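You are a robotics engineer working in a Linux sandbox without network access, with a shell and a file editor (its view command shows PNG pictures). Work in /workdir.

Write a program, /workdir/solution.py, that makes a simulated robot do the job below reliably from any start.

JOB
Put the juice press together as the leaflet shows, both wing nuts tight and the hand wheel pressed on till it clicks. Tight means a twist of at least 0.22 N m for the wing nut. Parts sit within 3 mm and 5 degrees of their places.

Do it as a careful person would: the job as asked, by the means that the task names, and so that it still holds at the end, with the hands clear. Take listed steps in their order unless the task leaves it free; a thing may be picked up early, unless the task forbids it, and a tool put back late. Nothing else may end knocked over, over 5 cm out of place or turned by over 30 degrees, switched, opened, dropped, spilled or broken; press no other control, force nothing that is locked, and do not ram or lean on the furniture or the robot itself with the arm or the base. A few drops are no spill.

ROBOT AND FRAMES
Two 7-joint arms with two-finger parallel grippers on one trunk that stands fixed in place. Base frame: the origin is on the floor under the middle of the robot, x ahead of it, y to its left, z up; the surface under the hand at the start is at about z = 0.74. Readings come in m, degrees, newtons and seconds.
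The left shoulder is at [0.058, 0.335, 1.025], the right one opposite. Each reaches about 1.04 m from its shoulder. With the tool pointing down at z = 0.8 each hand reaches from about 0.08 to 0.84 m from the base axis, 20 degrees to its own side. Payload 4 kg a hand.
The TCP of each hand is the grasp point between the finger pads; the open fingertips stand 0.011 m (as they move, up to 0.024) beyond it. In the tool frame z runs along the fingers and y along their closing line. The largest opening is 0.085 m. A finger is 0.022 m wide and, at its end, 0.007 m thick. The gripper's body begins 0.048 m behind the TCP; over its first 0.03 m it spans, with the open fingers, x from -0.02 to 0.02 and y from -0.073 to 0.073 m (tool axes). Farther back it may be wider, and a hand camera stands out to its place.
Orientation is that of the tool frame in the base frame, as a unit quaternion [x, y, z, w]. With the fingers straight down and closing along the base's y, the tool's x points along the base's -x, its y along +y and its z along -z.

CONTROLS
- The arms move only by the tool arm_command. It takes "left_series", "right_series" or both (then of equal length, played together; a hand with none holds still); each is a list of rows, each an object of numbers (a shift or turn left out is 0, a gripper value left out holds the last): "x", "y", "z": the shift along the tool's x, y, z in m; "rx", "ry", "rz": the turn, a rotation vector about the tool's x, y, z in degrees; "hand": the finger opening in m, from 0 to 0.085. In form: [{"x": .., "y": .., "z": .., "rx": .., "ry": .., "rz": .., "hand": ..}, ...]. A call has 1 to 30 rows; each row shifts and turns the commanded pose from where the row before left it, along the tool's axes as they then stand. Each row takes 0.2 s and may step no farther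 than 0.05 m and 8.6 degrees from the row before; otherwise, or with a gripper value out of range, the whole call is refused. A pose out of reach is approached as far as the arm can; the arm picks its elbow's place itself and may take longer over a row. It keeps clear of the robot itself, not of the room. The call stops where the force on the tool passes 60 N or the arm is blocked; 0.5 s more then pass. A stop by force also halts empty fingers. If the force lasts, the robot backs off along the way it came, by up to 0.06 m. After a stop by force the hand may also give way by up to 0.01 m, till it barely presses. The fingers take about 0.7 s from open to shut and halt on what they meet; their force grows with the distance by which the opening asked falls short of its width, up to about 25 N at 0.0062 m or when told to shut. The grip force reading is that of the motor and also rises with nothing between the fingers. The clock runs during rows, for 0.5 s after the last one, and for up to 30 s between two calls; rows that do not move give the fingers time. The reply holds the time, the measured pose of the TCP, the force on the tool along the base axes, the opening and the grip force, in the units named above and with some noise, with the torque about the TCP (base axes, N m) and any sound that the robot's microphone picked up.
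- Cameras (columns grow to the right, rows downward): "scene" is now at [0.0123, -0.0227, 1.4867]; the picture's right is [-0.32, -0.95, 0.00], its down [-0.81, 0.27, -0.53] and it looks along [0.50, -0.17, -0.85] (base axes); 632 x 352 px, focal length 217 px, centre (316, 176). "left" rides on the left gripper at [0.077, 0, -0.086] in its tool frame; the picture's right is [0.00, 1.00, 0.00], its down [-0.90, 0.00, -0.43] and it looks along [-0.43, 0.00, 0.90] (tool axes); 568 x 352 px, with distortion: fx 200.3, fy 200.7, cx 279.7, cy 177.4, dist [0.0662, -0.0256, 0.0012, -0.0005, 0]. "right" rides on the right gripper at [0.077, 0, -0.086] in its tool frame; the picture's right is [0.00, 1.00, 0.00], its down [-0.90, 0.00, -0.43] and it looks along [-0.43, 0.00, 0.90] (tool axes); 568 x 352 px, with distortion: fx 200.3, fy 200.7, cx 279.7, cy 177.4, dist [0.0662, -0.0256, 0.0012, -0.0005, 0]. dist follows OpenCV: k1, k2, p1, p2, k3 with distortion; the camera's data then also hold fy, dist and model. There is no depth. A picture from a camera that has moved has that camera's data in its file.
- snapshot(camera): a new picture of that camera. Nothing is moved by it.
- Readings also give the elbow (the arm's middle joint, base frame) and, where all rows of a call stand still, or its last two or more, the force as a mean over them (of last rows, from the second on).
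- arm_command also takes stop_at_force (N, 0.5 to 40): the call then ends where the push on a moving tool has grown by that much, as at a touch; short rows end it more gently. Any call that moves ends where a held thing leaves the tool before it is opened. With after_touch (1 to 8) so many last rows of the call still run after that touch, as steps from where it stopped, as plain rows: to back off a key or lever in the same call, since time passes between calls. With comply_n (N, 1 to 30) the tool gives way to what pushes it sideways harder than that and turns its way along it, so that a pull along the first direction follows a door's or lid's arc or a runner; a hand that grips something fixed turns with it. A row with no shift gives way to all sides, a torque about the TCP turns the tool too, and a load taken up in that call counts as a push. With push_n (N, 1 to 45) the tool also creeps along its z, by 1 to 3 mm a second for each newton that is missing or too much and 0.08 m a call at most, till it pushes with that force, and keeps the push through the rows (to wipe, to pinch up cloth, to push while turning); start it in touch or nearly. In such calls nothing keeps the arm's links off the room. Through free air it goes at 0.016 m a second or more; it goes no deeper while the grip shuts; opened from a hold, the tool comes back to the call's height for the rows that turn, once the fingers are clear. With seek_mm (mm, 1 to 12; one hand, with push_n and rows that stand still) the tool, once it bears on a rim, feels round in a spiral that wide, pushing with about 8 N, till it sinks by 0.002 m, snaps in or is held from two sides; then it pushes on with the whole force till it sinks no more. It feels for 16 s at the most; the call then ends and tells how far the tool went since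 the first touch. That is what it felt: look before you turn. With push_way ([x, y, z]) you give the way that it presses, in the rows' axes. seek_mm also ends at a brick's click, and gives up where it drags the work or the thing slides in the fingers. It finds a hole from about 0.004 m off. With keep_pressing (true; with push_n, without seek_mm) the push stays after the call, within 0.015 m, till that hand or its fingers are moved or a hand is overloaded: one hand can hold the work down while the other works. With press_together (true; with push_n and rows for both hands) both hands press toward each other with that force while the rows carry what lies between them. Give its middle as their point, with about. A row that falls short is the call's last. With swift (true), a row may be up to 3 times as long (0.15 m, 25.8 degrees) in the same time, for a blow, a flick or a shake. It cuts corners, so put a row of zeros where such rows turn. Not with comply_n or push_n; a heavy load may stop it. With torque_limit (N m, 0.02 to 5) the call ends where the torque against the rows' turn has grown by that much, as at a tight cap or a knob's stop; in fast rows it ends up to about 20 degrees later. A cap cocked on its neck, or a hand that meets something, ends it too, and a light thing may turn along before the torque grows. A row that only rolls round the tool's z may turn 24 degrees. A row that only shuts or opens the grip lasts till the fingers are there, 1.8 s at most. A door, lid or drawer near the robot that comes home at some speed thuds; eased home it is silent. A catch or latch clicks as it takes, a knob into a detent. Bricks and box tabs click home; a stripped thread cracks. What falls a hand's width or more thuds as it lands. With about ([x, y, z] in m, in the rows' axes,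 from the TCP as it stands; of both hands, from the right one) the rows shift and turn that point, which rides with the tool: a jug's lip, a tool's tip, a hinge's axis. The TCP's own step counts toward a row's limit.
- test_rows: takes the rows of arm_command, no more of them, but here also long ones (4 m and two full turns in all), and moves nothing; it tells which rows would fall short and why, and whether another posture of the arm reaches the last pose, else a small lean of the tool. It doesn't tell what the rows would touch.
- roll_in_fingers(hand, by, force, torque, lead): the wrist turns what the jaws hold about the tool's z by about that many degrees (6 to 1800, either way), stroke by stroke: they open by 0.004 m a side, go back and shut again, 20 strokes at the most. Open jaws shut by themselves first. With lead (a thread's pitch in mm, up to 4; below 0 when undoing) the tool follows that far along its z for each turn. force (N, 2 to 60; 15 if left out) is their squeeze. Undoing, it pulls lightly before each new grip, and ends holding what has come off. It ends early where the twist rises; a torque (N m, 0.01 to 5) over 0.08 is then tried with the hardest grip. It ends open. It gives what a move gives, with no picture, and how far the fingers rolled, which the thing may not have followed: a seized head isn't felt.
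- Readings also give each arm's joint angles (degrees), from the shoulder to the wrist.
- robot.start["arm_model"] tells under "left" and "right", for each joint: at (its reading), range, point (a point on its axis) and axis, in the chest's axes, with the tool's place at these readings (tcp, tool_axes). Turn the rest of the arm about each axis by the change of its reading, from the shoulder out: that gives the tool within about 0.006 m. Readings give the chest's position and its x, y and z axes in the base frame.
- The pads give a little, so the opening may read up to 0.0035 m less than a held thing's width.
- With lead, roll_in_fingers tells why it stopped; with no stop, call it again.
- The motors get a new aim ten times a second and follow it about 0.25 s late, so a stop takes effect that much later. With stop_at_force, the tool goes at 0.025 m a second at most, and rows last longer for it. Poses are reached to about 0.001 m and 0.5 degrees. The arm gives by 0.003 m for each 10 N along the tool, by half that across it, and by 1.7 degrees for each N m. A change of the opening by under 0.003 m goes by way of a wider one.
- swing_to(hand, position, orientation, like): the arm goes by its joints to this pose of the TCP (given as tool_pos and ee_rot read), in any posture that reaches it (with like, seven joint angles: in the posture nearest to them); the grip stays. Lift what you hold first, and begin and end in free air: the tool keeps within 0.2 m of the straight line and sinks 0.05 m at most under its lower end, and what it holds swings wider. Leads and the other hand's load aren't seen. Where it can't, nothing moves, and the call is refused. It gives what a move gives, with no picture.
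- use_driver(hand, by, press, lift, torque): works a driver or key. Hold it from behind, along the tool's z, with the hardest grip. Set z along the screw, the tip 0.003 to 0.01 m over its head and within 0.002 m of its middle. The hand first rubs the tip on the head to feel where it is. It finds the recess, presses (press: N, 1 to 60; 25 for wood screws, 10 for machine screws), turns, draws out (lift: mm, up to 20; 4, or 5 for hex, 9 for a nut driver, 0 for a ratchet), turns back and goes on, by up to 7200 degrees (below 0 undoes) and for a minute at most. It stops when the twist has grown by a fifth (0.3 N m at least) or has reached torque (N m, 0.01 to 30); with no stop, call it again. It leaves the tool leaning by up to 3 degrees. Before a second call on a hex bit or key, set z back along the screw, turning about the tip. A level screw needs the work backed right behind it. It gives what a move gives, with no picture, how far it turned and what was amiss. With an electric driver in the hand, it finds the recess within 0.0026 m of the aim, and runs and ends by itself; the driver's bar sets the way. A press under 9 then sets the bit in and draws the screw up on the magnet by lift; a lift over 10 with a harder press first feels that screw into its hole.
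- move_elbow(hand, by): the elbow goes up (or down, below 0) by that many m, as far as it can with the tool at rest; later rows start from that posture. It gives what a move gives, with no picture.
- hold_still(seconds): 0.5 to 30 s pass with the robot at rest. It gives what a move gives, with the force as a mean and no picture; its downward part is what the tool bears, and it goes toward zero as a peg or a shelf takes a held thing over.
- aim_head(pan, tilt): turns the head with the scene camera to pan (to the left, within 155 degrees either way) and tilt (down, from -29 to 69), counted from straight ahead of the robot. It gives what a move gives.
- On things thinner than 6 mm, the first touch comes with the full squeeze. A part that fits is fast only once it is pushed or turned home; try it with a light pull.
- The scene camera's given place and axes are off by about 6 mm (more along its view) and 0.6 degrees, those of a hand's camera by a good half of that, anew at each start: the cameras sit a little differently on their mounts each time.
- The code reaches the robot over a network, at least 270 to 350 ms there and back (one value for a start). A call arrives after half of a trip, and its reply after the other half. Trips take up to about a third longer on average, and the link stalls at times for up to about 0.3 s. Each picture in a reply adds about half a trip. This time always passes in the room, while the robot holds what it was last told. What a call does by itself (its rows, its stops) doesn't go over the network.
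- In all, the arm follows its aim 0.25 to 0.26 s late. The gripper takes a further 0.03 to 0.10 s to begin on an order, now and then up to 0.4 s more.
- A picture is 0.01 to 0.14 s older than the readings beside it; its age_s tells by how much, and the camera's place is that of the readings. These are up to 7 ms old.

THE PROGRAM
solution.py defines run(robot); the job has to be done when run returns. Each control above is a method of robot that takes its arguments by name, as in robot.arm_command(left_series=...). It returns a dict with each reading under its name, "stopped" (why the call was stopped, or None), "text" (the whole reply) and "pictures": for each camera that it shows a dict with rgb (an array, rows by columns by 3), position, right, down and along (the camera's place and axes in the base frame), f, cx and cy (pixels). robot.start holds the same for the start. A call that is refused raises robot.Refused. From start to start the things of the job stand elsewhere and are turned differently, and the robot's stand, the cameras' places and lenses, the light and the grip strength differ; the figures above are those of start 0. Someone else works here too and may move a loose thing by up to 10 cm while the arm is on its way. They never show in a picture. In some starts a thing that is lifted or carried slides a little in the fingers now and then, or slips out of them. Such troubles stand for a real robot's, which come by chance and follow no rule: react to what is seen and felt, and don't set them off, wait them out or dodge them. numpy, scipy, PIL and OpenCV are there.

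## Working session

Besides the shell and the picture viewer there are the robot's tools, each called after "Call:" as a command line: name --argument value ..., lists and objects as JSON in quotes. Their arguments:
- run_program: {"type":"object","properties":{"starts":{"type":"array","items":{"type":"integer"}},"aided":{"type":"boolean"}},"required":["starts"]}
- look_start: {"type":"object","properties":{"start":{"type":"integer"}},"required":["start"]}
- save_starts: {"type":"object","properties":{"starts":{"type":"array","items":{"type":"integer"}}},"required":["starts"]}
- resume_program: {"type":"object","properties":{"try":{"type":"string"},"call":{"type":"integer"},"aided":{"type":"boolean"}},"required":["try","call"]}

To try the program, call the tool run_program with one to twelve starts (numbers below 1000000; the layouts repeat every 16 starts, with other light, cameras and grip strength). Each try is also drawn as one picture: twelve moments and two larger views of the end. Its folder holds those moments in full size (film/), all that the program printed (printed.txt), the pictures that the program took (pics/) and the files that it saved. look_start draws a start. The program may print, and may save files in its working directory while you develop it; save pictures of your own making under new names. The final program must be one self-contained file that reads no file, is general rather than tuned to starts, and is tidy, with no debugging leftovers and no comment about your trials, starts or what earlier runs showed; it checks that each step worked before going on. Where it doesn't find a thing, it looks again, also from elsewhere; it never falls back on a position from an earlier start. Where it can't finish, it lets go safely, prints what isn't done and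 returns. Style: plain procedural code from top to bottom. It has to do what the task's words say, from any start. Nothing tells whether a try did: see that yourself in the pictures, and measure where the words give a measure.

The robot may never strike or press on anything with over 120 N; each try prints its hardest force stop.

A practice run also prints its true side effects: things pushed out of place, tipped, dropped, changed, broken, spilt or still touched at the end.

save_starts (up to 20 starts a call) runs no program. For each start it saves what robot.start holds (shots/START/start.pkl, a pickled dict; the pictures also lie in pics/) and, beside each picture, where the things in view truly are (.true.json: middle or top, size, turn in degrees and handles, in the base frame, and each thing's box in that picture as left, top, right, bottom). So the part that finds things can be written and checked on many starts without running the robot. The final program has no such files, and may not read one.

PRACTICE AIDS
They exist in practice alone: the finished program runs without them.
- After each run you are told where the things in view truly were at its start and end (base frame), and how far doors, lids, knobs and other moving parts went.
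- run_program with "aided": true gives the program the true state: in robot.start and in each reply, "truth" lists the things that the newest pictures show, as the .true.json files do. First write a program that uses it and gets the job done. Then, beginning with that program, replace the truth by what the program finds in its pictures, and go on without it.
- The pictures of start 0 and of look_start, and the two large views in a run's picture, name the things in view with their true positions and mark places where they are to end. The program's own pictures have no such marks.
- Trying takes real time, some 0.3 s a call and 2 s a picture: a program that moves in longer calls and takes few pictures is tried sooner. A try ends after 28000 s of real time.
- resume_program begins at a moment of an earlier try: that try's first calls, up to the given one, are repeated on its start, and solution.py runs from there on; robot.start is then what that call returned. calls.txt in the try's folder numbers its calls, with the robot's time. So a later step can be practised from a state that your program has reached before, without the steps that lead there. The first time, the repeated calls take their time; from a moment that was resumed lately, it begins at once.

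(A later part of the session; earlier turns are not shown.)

```bash
cd /workdir; wc -l src/*.py; cat src/10_head.py src/15_shapes.py src/20_pictures.py
```

```text
  176 src/10_head.py
  139 src/15_shapes.py
   73 src/20_pictures.py
  280 src/30_find.py
  323 src/40_plan.py
  173 src/50_look.py
  323 src/60_work.py
 1487 total
"""Put the juice press together: drain plate, strainer, staves, hoop, head, wing nuts, hand wheel.

Lengths are in m and angles in degrees. A hand pose is (x, y, z, yaw, lean): the closing line of the
fingers stays level, and the tool leans about it.
"""
from itertools import chain, product
from types import SimpleNamespace as Record

import cv2
import numpy as np
from scipy.ndimage import map_coordinates
from scipy.optimize import least_squares, linear_sum_assignment
from scipy.spatial.transform import Rotation

HANDS = ('right', 'left')
SHOULDER = {'left': np.array([0.058, 0.335, 1.025]), 'right': np.array([0.058, -0.335, 1.025])}
PARK = {'left': np.array([0.30, 0.50, 1.12, 210, 0]), 'right': np.array([0.30, -0.55, 1.12, 150, 0])}
UPPER_ARM, FOREARM, WRIST = 0.4208, 0.3143, 0.309
CAMERA_PLACE = np.array([0.077, 0, -0.086])
ROW = ('x', 'y', 'z', 'rx', 'ry', 'rz')
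OPEN = 0.085
TABLE = 0.74
UP = np.array([0.0, 0.0, 1.0])

now = Record()


class Trouble(Exception):
    """A step cannot be finished."""


class Lost(Exception):
    """The part has left the fingers, has turned in them or cannot be carried on."""


# ---------------------------------------------------------------- geometry

def wrap(angle, period=360):
    return (angle + period / 2) % period - period / 2


def direction(angle):
    return np.stack([np.cos(np.radians(angle)), np.sin(np.radians(angle))], -1)


def bearing(vector):
    return np.degrees(np.arctan2(vector[..., 1], vector[..., 0]))


def placed(points, place):
    """Points of a thing's own frame, for the thing standing at (x, y, yaw)."""
    points = np.array(points, float)
    c, s = direction(place[2])
    points[..., :2] = points[..., :2] @ [[c, s], [-s, c]] + place[:2]
    return points


def axes(pose):
    """The tool's axes, as columns."""
    pose = np.asarray(pose, float)
    (c, s), (cl, sl) = np.moveaxis(direction(pose[..., 3]), -1, 0), np.moveaxis(direction(pose[..., 4]), -1, 0)
    return np.stack([np.stack(row, -1) for row in ((-c * cl, -s, c * sl), (-s * cl, c, s * sl), (-sl, 0 * c, -cl))], -2)


def shoulder_to_wrist(hand, pose):
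    return pose[..., :3] - WRIST * axes(pose)[..., 2] - SHOULDER[hand]


def unwound(hand, pose):
    """The same pose, with the yaw counted so that it lies within the wrist's range of roll."""
    pose = np.array(pose, float)
    natural = bearing(shoulder_to_wrist(hand, pose)) + 180
    pose[..., 3] = natural + wrap(pose[..., 3] - natural)
    return pose


def posture(hand, poses):
    """Joint angles with the elbow up, and how much reach the arm has to spare there."""
    poses = np.atleast_2d(poses)
    wrist = shoulder_to_wrist(hand, poses)
    span = np.linalg.norm(wrist, axis=1)
    j4 = np.arccos(np.clip((span ** 2 - UPPER_ARM ** 2 - FOREARM ** 2) / (2 * UPPER_ARM * FOREARM), -1, 1))
    j2 = np.arccos(wrist[:, 2] / span) - np.arctan2(FOREARM * np.sin(j4), UPPER_ARM + FOREARM * np.cos(j4))
    j1, j2, j4 = bearing(wrist), np.degrees(j2), np.degrees(j4)
    forearm = Rotation.from_euler('ZY', np.c_[j1, j2 + j4], degrees=True)
    j5, j6, j7 = (forearm.inv() * Rotation.from_matrix(axes(poses))).as_euler('ZYZ', degrees=True).T
    j7 = wrap(j7 + 180)
    side = 1 if hand == 'right' else -1
    joints = np.c_[side * j1, j2, 0 * j1, j4, -side * j5, j6, -side * j7]
    angles_spare = np.min([142 - j4, 115 - j6, j6 - 8, 160 - abs(j7), 162 - abs(poses[:, 3] - j1 - 180)], axis=0)
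    return joints, np.minimum(UPPER_ARM + FOREARM - 0.008 - span, 0.003 * angles_spare)


def spare_reach(hand, poses):
    return posture(hand, poses)[1]


# ---------------------------------------------------------------- moving the arms

def measured(hand):
    position = np.add(now.reply[hand + '_tool_pos'], [*now.mount[hand][6:], 0])
    return position, Rotation.from_quat(now.reply[hand + '_ee_rot']).as_matrix()


def pose_of(hand):
    position, frame = measured(hand)
    return unwound(hand, np.r_[position, bearing(frame[:, 1]) - 90, np.degrees(np.arctan2(-frame[2, 0], -frame[2, 2]))])


def width(hand):
    return now.reply[hand + '_gripper_width']


def play(hand, rows, **options):
    """Send rows to one arm; tells why it stopped early, if it did. Rows count from the commanded pose, which no
    reading gives: it is reckoned from the rows and drawn towards the measured pose."""
    rows = [{key: float(value) for key, value in row.items()} for row in rows]
    now.reply = now.robot.arm_command(**{hand + '_series': rows}, **options)
    position, frame = now.aim[hand]
    for row in rows:
        step = [row.get(key, 0) for key in ROW]
        position, frame = position + frame @ step[:3], frame @ Rotation.from_rotvec(step[3:], degrees=True).as_matrix()
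    reached, reached_frame = measured(hand)
    lag, twist = reached - position, Rotation.from_matrix(frame.T @ reached_frame).as_rotvec()
    if now.reply['stopped'] or 'push_n' in options or np.linalg.norm(lag) > 0.01:
        now.aim[hand], now.doubt[hand] = (reached, reached_frame), 0.8
    elif any(key in ROW for row in rows for key in row):
        doubt = now.doubt[hand]
        now.aim[hand] = position + doubt * lag, frame @ Rotation.from_rotvec(doubt * twist).as_matrix()
        now.doubt[hand] = max(doubt / (1 + doubt), 0.2)
    return now.reply['stopped']


def set_fingers(hand, opening):
    play(hand, [{'hand': opening}])


def shift(hand, step, **options):
    """Move straight by a step given in base axes."""
    count = int(np.linalg.norm(step) / 0.045) + 1
    return play(hand, [dict(zip(ROW, now.aim[hand][1].T @ step / count))] * count, **options)


def follow(hand, path, opening=None, **options):
    """Move through the poses of a path, a row each; tells whether the hand got to its end.
    The fingers open wider only once they are up."""
    path = np.array(path)
    position, frame = now.aim[hand]
    rows = []
    for pose, next_frame in zip(path, axes(path)):
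        step = np.r_[frame.T @ (pose[:3] - position), Rotation.from_matrix(frame.T @ next_frame).as_rotvec(degrees=True)]
        parts = int(max(np.linalg.norm(step[:3]) / 0.0495, np.linalg.norm(step[3:]) / 8.5)) + 1
        rows += [dict(zip(ROW, step / parts)) for _ in range(parts)]
        position, frame = pose[:3], next_frame
    if opening is not None:
        summit = np.argmax(path[:, 2] > path[:, 2].max() - 0.005)
        rows[summit if opening > width(hand) else 0]['hand'] = opening
    for first in range(0, len(rows), 30):
        if play(hand, rows[first:first + 30], **options):
            return False
    return np.linalg.norm(measured(hand)[0] - position) < 0.02


def line(start, goal, step=0.035):
    """Poses from after the start to the goal, near enough to each other to be rows."""
    change = goal - start
    count = int(max(np.linalg.norm(change[:3]) / step, np.linalg.norm(change[3:]) / 7.5)) + 1
    return start + change * np.arange(1, count + 1)[:, None] / count


def swing(hand, pose):
    """Go by the joints into the elbow-up posture at this pose."""
    now.reply = now.robot.swing_to(hand=hand, position=pose[:3].tolist(), like=posture(hand, pose)[0][0].tolist(),
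                                   orientation=Rotation.from_matrix(axes(pose)).as_quat().tolist())
    now.aim[hand], now.doubt[hand] = measured(hand), 0.5


# ---------------------------------------------------------------- the things
# A thing's place is (x, y, yaw, height of its underside, tip about its x, tip about its y). It is made of
# solids, each a rounded box: (x, y, half length, half width, radius, foot, top). A radius below 0 makes a hole.
# The "patch" solids show the thing's colour at its "level"; they and the "marks" have outlines that
# can be fitted; "others" hide these; the "bulk" is what stands in the hand's way. Turned by its
# "period" a thing looks the same; 0 means round.

def disc(radius, foot, top, x=0.0, y=0.0):
    return x, y, 0, 0, radius, foot, top


def box(half_x, half_y, foot, top, x=0.0, y=0.0):
    return x, y, half_x, half_y, 0, foot, top


def shape_of(colour, level, patch, marks=(), others=(), bulk=None, period=0, tint=None):
    return Record(colour=colour, level=level, patch=patch, seen=[*patch, *marks], others=list(others), period=period,
                  bulk=bulk or [solid for solid in (*patch, *marks, *others) if solid[4] >= 0], tint=tint or colour)


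POST, SOCKET, POCKET, RIM = 0.112, 0.1067, 0.062, 0.092
SLOTS = [(0.04 * column - 0.1, 0.07 * row - 0.035) for row in range(2) for column in range(6)]
BOARD = box(0.1243, 0.0546, 0, 0.0106)
SLOT_WALLS = [box(0.116, 0.009, 0.012, 0.026, 0, y) for y in (-0.035, 0.035)]
FEET = [box(0.0217, 0.1343, 0, 0.011), box(0.036, 0.0193, 0, 0.016, -0.086), disc(0.017, 0.012, 0.0378, -SOCKET)]
POSTS = [box(0.015, 0.005, 0.012, 0.024, -0.135)] + [
    solid for y in (-POST, POST) for solid in (disc(0.012, 0.012, 0.034, 0, y), disc(0.008, 0.034, 0.196, 0, y))]
SHAPES = {
    'base': shape_of('red', 0.03, [disc(RIM, 0.0205, 0.0387), *FEET], others=[disc(0.072, 0.02, 0.042), *POSTS], period=360,
                     bulk=[disc(RIM, 0.0205, 0.028), *FEET, *POSTS,
                           *(disc(0.02, 0.0205, 0.041, *0.072 * direction(angle)) for angle in range(0, 360, 15))]),
    'rack': shape_of('yellow', 0.010, [BOARD], others=SLOT_WALLS, period=180),
    'leaflet': shape_of('white', 0.008, [box(0.012, 0.21, 0, 0.04, 0.012)], period=360, others=[
        box(0.075 - 0.0125 * k, 0.22, 0, 0.043 * (k + 1), 0.085 + 0.0125 * k) for k in range(6)]),
    'drain plate': shape_of('cream', 0.004, [disc(0.0503, 0, 0.0044)], others=[disc(0.011, 0.004, 0.030)]),
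    'strainer': shape_of('dark', 0.027, [disc(0.0068, 0.0194, 0.0307)],
                         bulk=[disc(0.011, 0, 0.016), disc(0.015, 0.016, 0.018), disc(0.007, 0.018, 0.034)]),
    'fallen strainer': shape_of('dark', 0.02, [disc(0.0068, 0.019, 0.033)], [disc(0.0108, 0, 0.016), disc(0.0148, 0.016, 0.019)],
                                tint='any'),
    'stave': shape_of('oak', 0.095, [box(0.0118, 0.0048, 0.002, 0.098)], period=180, bulk=[box(0.012, 0.005, 0, 0.1)]),
    'flat stave': shape_of('oak', 0.009, [box(0.05, 0.012, 0, 0.01)], period=180),
    'stave on edge': shape_of('oak', 0.022, [box(0.05, 0.005, 0, 0.024)], period=180),
    'hoop': shape_of('dark', 0.012, [disc(0.0735, -0.001, 0.0157), disc(-0.0516, -0.001, 0.0135)]),
    'press head': shape_of('yellow', 0.010, [disc(0.049, 0, 0.0124)], period=180, tint='any', marks=[
        box(0.1275, 0.0127, 0.0685, 0.086), disc(-0.0047, 0.086, 0.086, POST), disc(-0.0047, 0.086, 0.086, -POST)],
        others=[disc(0.012, 0.012, 0.116)]),
    'wing nut': shape_of('brass', 0.010, [disc(0.0092, 0, 0.0103), disc(-0.0038, 0.0103, 0.0103)], period=180, marks=[
        box(0.0036, 0.002, 0.0074, 0.0186, x) for x in (-0.0156, 0.0156)], others=[box(0.013, 0.002, 0.004, 0.013)],
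        bulk=[disc(0.0092, 0, 0.0103), box(0.021, 0.002, 0.008, 0.019)]),
    'hand wheel': shape_of('dark', 0.020, [disc(0.0243, 0.0136, 0.0243)], period=60, marks=[disc(0.015, 0, 0.014)] + [
        disc(0.0105, 0.0136, 0.0243, *0.0155 * direction(angle)) for angle in range(0, 360, 60)],
        bulk=[disc(0.015, 0, 0.014), disc(0.026, 0.014, 0.026)]),
}
LYING = {'stave': [(90, 0), (0, 90)], 'strainer': [(0, 76)], 'wing nut': [(90, 0), (128, 0), (0, 50)],
         'hand wheel': [(0, 52), (0, 90), (0, 180)], 'hoop': [(0, 20), (0, 45)], 'drain plate': [(0, 15)], 'press head': [(80, 0), (112, 0), (0, 41)]}
TINTS = {'red': [(1, -2, 1)], 'yellow': [(0, 1, -1)], 'brass': [(0, 1, -1)], 'dark': [(-0.6, -0.4, 0)], 'cream': [(0.6, 0.4, 0)],
         'oak': [(0, 1, -1), (0.6, 0, -0.6)], 'any': [(0.3, 0.4, 0.3), (-0.3, -0.4, -0.3), (0, 1, -1)]}


def rack_with(slots):
    """The rack's shape with staves in these slots."""
    return shape_of('yellow', 0.010, [BOARD], [box(0.0114, 0.0045, 0.012, 0.1086, x, y) for x, y in slots], SLOT_WALLS)


def outline(solid):
    """Corners of a solid, counterclockwise; those of a hole clockwise."""
    x, y, half_x, half_y, radius = solid[:5]
    if radius:
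        return abs(radius) * direction(np.sign(radius) * np.arange(0, 360, 7.5)) + [x, y]
    return np.array([[1, 1], [-1, 1], [-1, -1], [1, -1]]) * [half_x, half_y] + [x, y]


def corners_of(solid):
    return np.vstack([np.insert(outline(solid), 2, z, 1) for z in solid[5:]])


def top_of(kind):
    return max(solid[6] for solid in SHAPES[kind].bulk)


def standing(point, yaw, z):
    return np.array([*point[:2], yaw, z, 0, 0], float)


def attitude(place):
    """A thing's own axes, as columns."""
    return cv2.Rodrigues(np.radians(place[2]) * UP)[0] @ cv2.Rodrigues(np.radians([*place[4:], 0]))[0]


def in_room(points, place):
    return points @ attitude(place).T + place[[0, 1, 3]]


def hull_of(kind, place):
    """Points all over a thing."""
    return in_room(np.vstack([np.insert(resampled(outline(solid), 0.012), 2, z, 1) for solid in SHAPES[kind].bulk
                              for z in np.linspace(*solid[5:], int((solid[6] - solid[5]) / 0.03) + 2)]), place)


def middle_of(kind, place):
    return in_room(top_of(kind) / 2 * UP, place)


def tip_of(place):
    return abs(wrap(np.hypot(*place[4:])))


def tipped(kind, spot, yaw, tip):
    """The place of a thing that is tipped, turned and laid with its patch over a spot."""
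    place = np.array([0, 0, yaw, 0, *tip], float)
    place[:2] = spot[:2] - in_room(np.mean(SHAPES[kind].patch[0][5:]) * UP, place)[:2]
    place[3] = spot[3] - in_room(np.vstack([corners_of(solid) for solid in SHAPES[kind].bulk]), place)[:, 2].min()
    return place


def pillars(things):
    """The solids of things as rows of (x, y, cos, sin, half length, half width, radius, top)."""
    rows = []
    for thing in things:
        if tip_of(thing.place):
            rows += [(x, y, 1, 0, 0, 0, 0.004, z + 0.003) for x, y, z in hull_of(thing.kind, thing.place)]
        else:
            rows += [(*placed(solid[:2], thing.place), *direction(thing.place[2]), *solid[2:5], solid[6] + thing.place[3])
                     for solid in SHAPES[thing.kind].bulk]
    return np.array(rows).reshape(-1, 8)


def beside(points, rows):
    """Level distance from each point to each pillar."""
    x, y = points[..., 0, None] - rows[:, 0], points[..., 1, None] - rows[:, 1]
    along, across = abs(x * rows[:, 2] + y * rows[:, 3]) - rows[:, 4], abs(y * rows[:, 2] - x * rows[:, 3]) - rows[:, 5]
    return np.hypot(np.maximum(along, 0), np.maximum(across, 0)) + np.minimum(np.maximum(along, across), 0) - rows[:, 6]



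def room_round(points, rows):
    """About how far each point is from the nearest pillar."""
    return np.maximum(beside(points, rows), points[..., 2, None] - rows[:, 7]).min(-1)

# ---------------------------------------------------------------- pictures

def lens(picture, x, y):
    k1, k2, p1, p2, k3 = picture.distortion
    r2 = np.minimum(x * x + y * y, 3.2)
    gain = 1 + r2 * (k1 + r2 * (k2 + r2 * k3))
    return (picture.fx * (x * gain + 2 * p1 * x * y + p2 * (r2 + 2 * x * x)) + picture.cx,
            picture.fy * (y * gain + 2 * p2 * x * y + p1 * (r2 + 2 * y * y)) + picture.cy)


def camera_of(picture, mount=None):
    """Place and axes of the camera, corrected for its shift and turn on the mount and for the arm's offset."""
    mount = now.mount[picture.hand] if mount is None else mount
    return (picture.position + picture.frame @ mount[:3] + [*mount[6:], 0],
            picture.frame @ Rotation.from_rotvec(mount[3:6], degrees=True).as_matrix())


def project(picture, points, mount=None):
    """Pixels of points, and whether each lies in the picture, clear of the fingers."""
    position, frame = camera_of(picture, mount)
    x, y, depth = np.moveaxis((points - position) @ frame, -1, 0)
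    x, y = x / np.maximum(depth, 0.01), y / np.maximum(depth, 0.01)
    u, v = lens(picture, x, y)
    rows, columns = picture.rgb.shape[:2]
    hidden = (y > 0.52) | (y > 0.13) & (abs(x) > 3.65 * picture.opening) & (y > 0.5 * abs(x) - 0.16)
    return np.stack([u, v], -1), (depth > 0.01) & (u > 3) & (v > 3) & (u < columns - 4) & (v < rows - 4) & ~hidden


def ground(centre, reach, cell, z):
    """A level grid of points."""
    x, y = (np.arange(-r, r + cell / 2, cell) + c for c, r in zip(centre, np.broadcast_to(reach, 2)))
    return np.stack(np.meshgrid(x, y, [z], indexing='ij'), -1)[:, :, 0]


def from_above(picture, grid):
    """The picture's colours at the points of a grid, and where it shows them."""
    pixels, shown = project(picture, grid)
    return cv2.remap(picture.rgb, pixels.astype(np.float32), None, cv2.INTER_LINEAR), shown


def prepared(hand, data, opening):
    """A camera's picture with its colours scaled so that the grey table reads 1."""
    picture = Record(hand=hand, rgb=data['rgb'].astype(np.float32), position=np.array(data['position']),
                     frame=np.c_[data['right'], data['down'], data['along']], cx=data['cx'], cy=data['cy'],
                     fx=data['f'], fy=data.get('fy', data['f']), distortion=data.get('dist', np.zeros(5)),
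                     opening=opening, tinted={})
    if hand not in now.grey:
        colours, shown = from_above(picture, ground((0.6, -0.15), (0.25, 0.45), 0.004, TABLE))
        now.grey[hand] = np.median(colours[shown], axis=0)
    colours, shown = from_above(picture, ground(picture.position, 0.9 * (picture.position[2] - TABLE), 0.004, TABLE))
    tint = colours / now.grey[hand]
    colours = colours[shown & (tint.max(-1) < 1.25 * tint.min(-1))]
    if len(colours) > 100:
        brightness = colours.mean(1)
        now.grey[hand] = np.median(colours[brightness > 0.6 * np.percentile(brightness, 90)], axis=0)
    picture.rgb /= now.grey[hand]
    return picture


def look(hand):
    return prepared(hand, now.robot.snapshot(camera=hand)['pictures'][hand], width(hand))



def dazzled(hand, kind):
    """Whether this hand's camera is so bright that a pale thing is lost in it, while the other's is darker."""
    darkest = min(grey.mean() for grey in now.grey.values())
    return SHAPES[kind].colour in ('cream', 'white') and now.grey[hand].mean() > max(215, darkest + 15)


def usable(pictures, kind):
    return [picture for picture in pictures if not dazzled(picture.hand, kind)] or pictures
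```

```bash
cd /workdir; cat src/30_find.py
```

```text
# ---------------------------------------------------------------- finding things

def mosaic(pictures, grid):
    """The median of the pictures on a level grid: what stands at that level comes out sharp."""
    layers, shown = map(np.array, zip(*(from_above(picture, grid) for picture in pictures)))
    layers[~shown] = np.inf
    layers.sort(axis=0)
    count = shown.sum(0)[None, ..., None]
    middle = sum(np.take_along_axis(layers, np.maximum(index, 0), 0)[0] for index in ((count - 1) // 2, count // 2)) / 2
    return np.where(count[0] > 0, middle, 1).astype(np.float32)


def ramp(value, zero, one):
    return np.clip((value - zero) / (one - zero), 0, 1)


def likeness(rgb, colour):
    """How well pixels fit a colour's name, from 0 to 1."""
    red, green, blue = np.moveaxis(rgb, -1, 0)
    total = red + green + blue + 0.1
    grey = ramp((rgb.max(-1) - rgb.min(-1)) / total, 0.13, 0.07)
    if colour == 'red':
        return ramp((red - 2 * green + blue) / total, 0.06, 0.18)
    if colour == 'yellow':
        return ramp((green - blue) / total, 0.035, 0.09) * ramp((red - green) / total, 0, 0.025)
    if colour == 'brass':
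        return likeness(rgb, 'yellow') * ramp(green - blue, 0.1, 0.5)
    if colour == 'oak':
        return likeness(rgb, 'yellow') * ramp((red - blue) / total, 0.08, 0.2)
    if colour == 'dark':
        return ramp(total, 2.75, 1.75) * grey
    if colour == 'white':
        return ramp(total, 3.1, 3.55) * grey
    if colour == 'cream':
        return ramp(total + 4 * (red - blue), 3, 4.8) * grey
    return ramp(total, 1.9, 2.3) * grey


def find_table(pictures):
    """Corners of the table top."""
    grid = ground((0.6, 0), (0.55, 1.0), 0.005, TABLE)
    shown = np.any([project(picture, grid)[1] for picture in pictures], axis=0)
    grey = (shown & (likeness(mosaic(pictures, grid), 'grey') > 0.5)).astype(np.uint8)
    _, labels, stats, _ = cv2.connectedComponentsWithStats(cv2.morphologyEx(grey, cv2.MORPH_OPEN, np.ones((5, 5))))
    top = grid[labels == 1 + stats[1:, cv2.CC_STAT_AREA].argmax()]
    return cv2.convexHull(top[:, :2].astype(np.float32))[:, 0]


def painted(outlines, corner, cell, size):
    """A mask of outlines on a grid that begins at this corner."""
    mask = np.zeros(size, np.uint8)
    for points in outlines:
        solid = cv2.contourArea(points.astype(np.float32), oriented=True) > 0
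        cv2.fillPoly(mask, [((points - corner)[:, ::-1] / cell * 16).round().astype(np.int32)], int(solid), shift=4)
    return mask


def spots(kind, pictures, known, centre, reach, floor):
    """Places, off the known things, where the pictures have this kind of thing's patch of colour; the best first."""
    shape = SHAPES[kind]
    size = max(np.linalg.norm(outline(solid), axis=1).max() for solid in shape.patch)
    cell = float(np.clip(size / 16, 0.0015, 0.004))
    grid = ground(centre, np.add(reach, size), cell, floor + shape.level)
    image = likeness(mosaic(pictures, grid), shape.colour)
    taken = [placed(outline(solid), thing.place) for thing in known for solid in SHAPES[thing.kind].bulk
             if thing.place[3] + solid[5] < floor + 0.065 and thing.place[3] + solid[6] > floor]
    table = painted([now.table], grid[0, 0, :2], cell, image.shape)
    free = table > painted(taken, grid[0, 0, :2], cell, image.shape)
    backdrop = np.maximum(image, 1 - cv2.erode(table, np.ones((3, 3))))
    band = int(np.clip(0.6 * size, 0.007, 0.02) / cell)
    half = int(size / cell) + band + 1
    boxy = any(solid[2] for solid in shape.patch)
    best, yaws = np.zeros((2, *image.shape))
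    for yaw in range(0, shape.period, 4) if boxy else [0]:
        inside, unsure = (painted([placed(outline(solid), (0, 0, yaw)) for solid in solids], -half * cell, cell,
                                  (2 * half + 1,) * 2) for solids in (shape.patch, shape.others if boxy else []))
        near, far = (cv2.dilate(inside, cv2.getStructuringElement(cv2.MORPH_ELLIPSE, (2 * n + 1,) * 2)) for n in (1, band))
        around = far > near | unsure
        score = (cv2.filter2D(image, -1, inside / inside.sum()) - cv2.filter2D(backdrop, -1, around / around.sum())) * free
        yaws[score > best] = yaw
        best = np.maximum(best, score)
    peaks = (best == cv2.dilate(best, np.ones((half | 1,) * 2))) & (best > 0.08)
    return sorted(((score, standing(point, yaw, floor)) for score, point, yaw in zip(best[peaks], grid[peaks], yaws[peaks])),
                  key=lambda spot: -spot[0])


def resampled(loop, spacing):
    """Evenly spaced points round a closed line."""
    loop = np.vstack([loop, loop[:1]])
    way = np.r_[0, np.cumsum(np.linalg.norm(np.diff(loop, axis=0), axis=1))]
    stops = np.linspace(0, way[-1], max(int(way[-1] / spacing), 12), endpoint=False)
    return np.stack([np.interp(stops, way, column) for column in loop.T], 1)


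def contour(solid, eye, spacing):
    """The line round a solid as an eye sees it; of a hole, the foot of its far side and the top of its near side."""
    if solid[4] < 0:
        corners = outline(solid)
        return resampled(np.c_[corners, np.where(((corners - solid[:2]) * (eye[:2] - corners)).sum(1) < 0, *solid[5:])], spacing)
    corners = corners_of(solid)
    sight = corners.mean(0) - eye
    across = np.cross([1, 1e-3, 0], sight)
    flat = (corners - eye) @ np.c_[np.cross(sight, across), across, sight]
    return resampled(corners[cv2.convexHull(np.float32(flat[:, :2] / flat[:, 2:]), returnPoints=False)[:, 0]], spacing)


def silhouette(picture, shape, place):
    """Points of a thing's outline against its background, with their pixels and outward normals."""
    eye = (camera_of(picture)[0] - place[[0, 1, 3]]) @ attitude(place)
    spacing = 2 * np.linalg.norm(picture.position - [*place[:2], place[3]]) / picture.fx
    cover = np.zeros(picture.rgb.shape[:2], np.uint8)
    found = []
    for solid in shape.seen + shape.others:
        points = contour(solid, eye, spacing)
        pixels, shown = project(picture, in_room(points, place))
        cv2.fillPoly(cover, [np.clip(pixels, -2000, 2000).round().astype(np.int32)], int(solid[4] >= 0))
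        if solid in shape.seen:
            normal = (np.roll(pixels, -1, 0) - np.roll(pixels, 1, 0))[:, ::-1] * [-1, 1]
            found.append(np.c_[points, pixels, normal / (np.linalg.norm(normal, axis=1)[:, None] + 1e-9)][shown])
    found = np.vstack(found)
    outside = (found[:, 3:5] + 2.2 * found[:, 5:]).round().astype(int)
    found = found[cover[outside[:, 1], outside[:, 0]] == 0]
    return found[:, :3], found[:, 3:5], found[:, 5:]


def edges(picture, shape, place, reach):
    """For each point of the outline the strongest edge nearby: its pixel, contrast and distance."""
    points, pixels, normal = silhouette(picture, shape, place)
    steps = np.arange(-reach - 1.5, reach + 1.6, 0.5)
    probes = pixels[:, None] + steps[:, None] * normal[:, None]
    drops = []
    for tint in TINTS[shape.tint]:
        if tint not in picture.tinted:
            picture.tinted[tint] = cv2.GaussianBlur(picture.rgb @ np.float32(tint), None, 0.7)
        profile = map_coordinates(picture.tinted[tint], [probes[..., 1], probes[..., 0]], order=1, mode='nearest')
        drops.append(profile[:, :-4] - profile[:, 4:])
    drop, steps = np.max(drops, axis=0), steps[2:-2]
    best = 1 + (drop * np.exp(-0.5 * (steps / reach) ** 2))[:, 1:-1].argmax(1)
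    before, peak, after = (drop[np.arange(len(best)), best + k] for k in (-1, 0, 1))
    offset = steps[best] + 0.5 * np.clip(0.5 * (after - before) / np.maximum(2 * peak - before - after, 1e-6), -1, 1)
    return Record(picture=picture, points=points, pixels=pixels + offset[:, None] * normal, normal=normal,
                  weight=ramp(peak, 0.015, 0.08), contrast=peak, offset=offset)


def misfit(match, place, mount=None):
    return ((project(match.picture, in_room(match.points, place), mount)[0] - match.pixels) * match.normal).sum(1)


def agreement(pictures, shape, place, reach=2):
    """The share of the outline that lies on an edge of the pictures."""
    matches = [edges(picture, shape, place, reach) for picture in pictures]
    hits = np.concatenate([match.weight * ramp(abs(match.offset) / reach, 0.9, 0.3) for match in matches])
    return hits.sum() / (len(hits) + 3)


def colouring(pictures, shape, place):
    """How well the pictures have the thing's colour just within the outline of its patch."""
    values = [0]
    for picture in pictures:
        _, pixels, normal = silhouette(picture, Record(seen=shape.patch, others=[]), place)
        columns, rows = (pixels - 2 * normal).round().astype(int).T
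        values.extend(likeness(picture.rgb[rows, columns], shape.colour))
    return ramp(np.mean(values), 0.15, 0.55)


def fit(pictures, shape, place, reaches=(5, 3, 2), free=3):
    """Change the first so many numbers of a place until the thing's outline lies on the edges in the pictures."""
    scale = np.diag([0.001, 0.001, 1, 0.001, 1, 1])[:free]
    for reach in reaches:
        matches = [edges(picture, shape, place, reach) for picture in pictures]

        def errors(change):
            return np.concatenate([match.weight * misfit(match, place + change @ scale) for match in matches]
                                  + [0.03 * change])

        place = place + least_squares(errors, np.zeros(len(scale)), loss='cauchy', f_scale=0.25 * reach,
                                      max_nfev=6).x @ scale
    return place


def showing(pictures, point, count=6):
    """The nearest of the pictures that show a point and its close surroundings."""
    points = point + 0.02 * np.r_[np.eye(3), -np.eye(3)[:2]]
    return sorted((picture for picture in pictures if project(picture, points)[1].all()),
                  key=lambda picture: np.linalg.norm(picture.position - points[2]))[:count]


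def matched(kind, pictures, place):
    """The place of a loose thing that stands about here, turned any way."""
    shape = SHAPES[kind]
    for reach in (5, 3):
        turns = [place + [0, 0, yaw, 0, 0, 0] for yaw in range(0, shape.period or 1, 4 if kind == 'press head' else 12)]
        place = max(turns, key=lambda turned: agreement(pictures[:3], shape, turned, reach + 1))
        place = fit(pictures, shape, place, (reach, reach - 1))
    return place


def find(kind, pictures, known, centre, reach):
    """The place where both colour and outline fit this kind of thing best, and how well, from 0 to 1."""
    best, pictures = (0, None), usable(pictures, kind)
    for colour_score, place in spots(kind, pictures, known, centre, reach, TABLE)[:8]:
        near = showing(pictures, place[[0, 1, 3]])
        if near and np.sqrt(colour_score) > best[0]:
            place = matched(kind, near, place)
            score = np.sqrt(colour_score) * agreement(near, SHAPES[kind], place)
            if score > best[0] and all(np.linalg.norm(thing.place[:2] - place[:2]) > 0.016 for thing in known):
                best = score, place
    return best


def guesses(kind, pictures, known, centre, reach):
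    """For the best spots of a fallen thing's colour, at any level, groups of places in which it may lie there."""
    for floor in TABLE + np.array([0, 0.012, 0.03, 0.045, 0.128]):
        found = spots(kind, pictures, known, centre, reach, floor)[:8 if floor == TABLE else 2]
        for (_, spot), tip in product(found, [(0, 0), *(() if kind == 'stave' else LYING[kind])]):
            yield [tipped(kind, spot, yaw, tip) for yaw in range(0, 360 if any(tip) else SHAPES[kind].period or 1, 15)]
        for lying, yaw, axis in (('flat stave', 90, (1, 0)), ('stave on edge', 0, (0, 1))) if kind == 'stave' else ():
            for (_, spot), tips in product(spots(lying, pictures, known, centre, reach, floor)[:4], ([90], [75, 105, 55, 125])):
                yield [tipped(kind, spot, spot[2] + yaw, np.multiply(tip, axis)) for tip in tips]


def support(kind, place, known):
    """How well a thing would rest here, from 0 to 1: not in the air, not sunk in, not in the place of its like."""
    if any(np.linalg.norm((middle_of(kind, thing.place) - middle_of(kind, place)) * [1, 1, 0.3]) < 0.015
           for thing in known if thing.kind == kind):
        return 0
    points = hull_of(kind, place)
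    room, lowest = room_round(points, pillars(known)).min(), points[:, 2].min() - TABLE
    return ramp(min(room, lowest), 0.012, 0.004) * ramp(lowest, -0.008, -0.003)


def find_fallen(kind, pictures, known, centre, reach, likely):
    """Like find, for a thing that may lie any way and on top of others, or stand at one of some likely places."""
    shape = SHAPES.get('fallen ' + kind, SHAPES[kind])
    rough, pictures = [], usable(pictures, kind)
    for places in [*([place] for place in likely), *guesses(kind, pictures, known, centre, reach)]:
        near = showing(pictures, middle_of(kind, places[0]))
        if len(near) > 1:
            for place in sorted(places, key=lambda place: -agreement(near[:3], shape, place, 5))[:2]:
                place = fit(near[:4], shape, place, (7, 4))
                rough.append((agreement(near, shape, place, 3) * (0.3 + colouring(near, shape, place)), place))
    best, tried = (0, None), []
    for _, start in sorted(rough, key=lambda one: -one[0]):
        middle = middle_of(kind, start)
        if len(tried) == 24 or sum(np.linalg.norm(other - middle) < 0.025 for other in tried) > 5:
            continue
        tried.append(middle)
        near = showing(pictures, middle)
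        ways = [(0.85, fit(near, shape, start, (7, 5, 3, 2), 6)), (1, fit(near, shape, start, (4, 2)))]
        for trust, place in ways if tuple(start[4:]) in [(0, 0), *LYING[kind]] else ways[:1]:
            seen = showing(pictures, middle_of(kind, place))
            if seen:
                score = (trust * ramp(len(seen), -1, 3) * agreement(seen, shape, place) * colouring(seen, shape, place)
                         * support(kind, place, known))
                best = max(best, (score, place), key=lambda one: one[0])
    return best


def calibrate(pictures, fixtures):
    """Fit the places of the fixed things and the mounts of both hand cameras to all the pictures at once."""
    units = np.array([0.001, 0.001, 0.001, 0.1, 0.1, 0.1, 0.001, 0.001])
    for reach in (8, 5, 3, 2, 2):
        matches = [(index, edges(picture, shape, thing.place, reach))
                   for index, (thing, shape) in enumerate(fixtures) for picture in pictures]

        def unpacked(values):
            mounts = dict(zip(HANDS, values[:16].reshape(2, 8) * units))
            return mounts, [thing.place + np.r_[change * [0.001, 0.001, 0.1], 0, 0, 0]
                            for (thing, _), change in zip(fixtures, values[16:].reshape(-1, 3))]

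        def errors(values):
            mounts, places = unpacked(values)
            return np.concatenate([match.weight * misfit(match, places[index], mounts[match.picture.hand])
                                   for index, match in matches] + [0.15 * values[:16]])

        start = np.concatenate([now.mount[hand] / units for hand in HANDS] + [np.zeros(3 * len(fixtures))])
        now.mount, places = unpacked(least_squares(errors, start, loss='cauchy', f_scale=0.2 * reach, max_nfev=6).x)
        for (thing, _), place in zip(fixtures, places):
            thing.place = place
```

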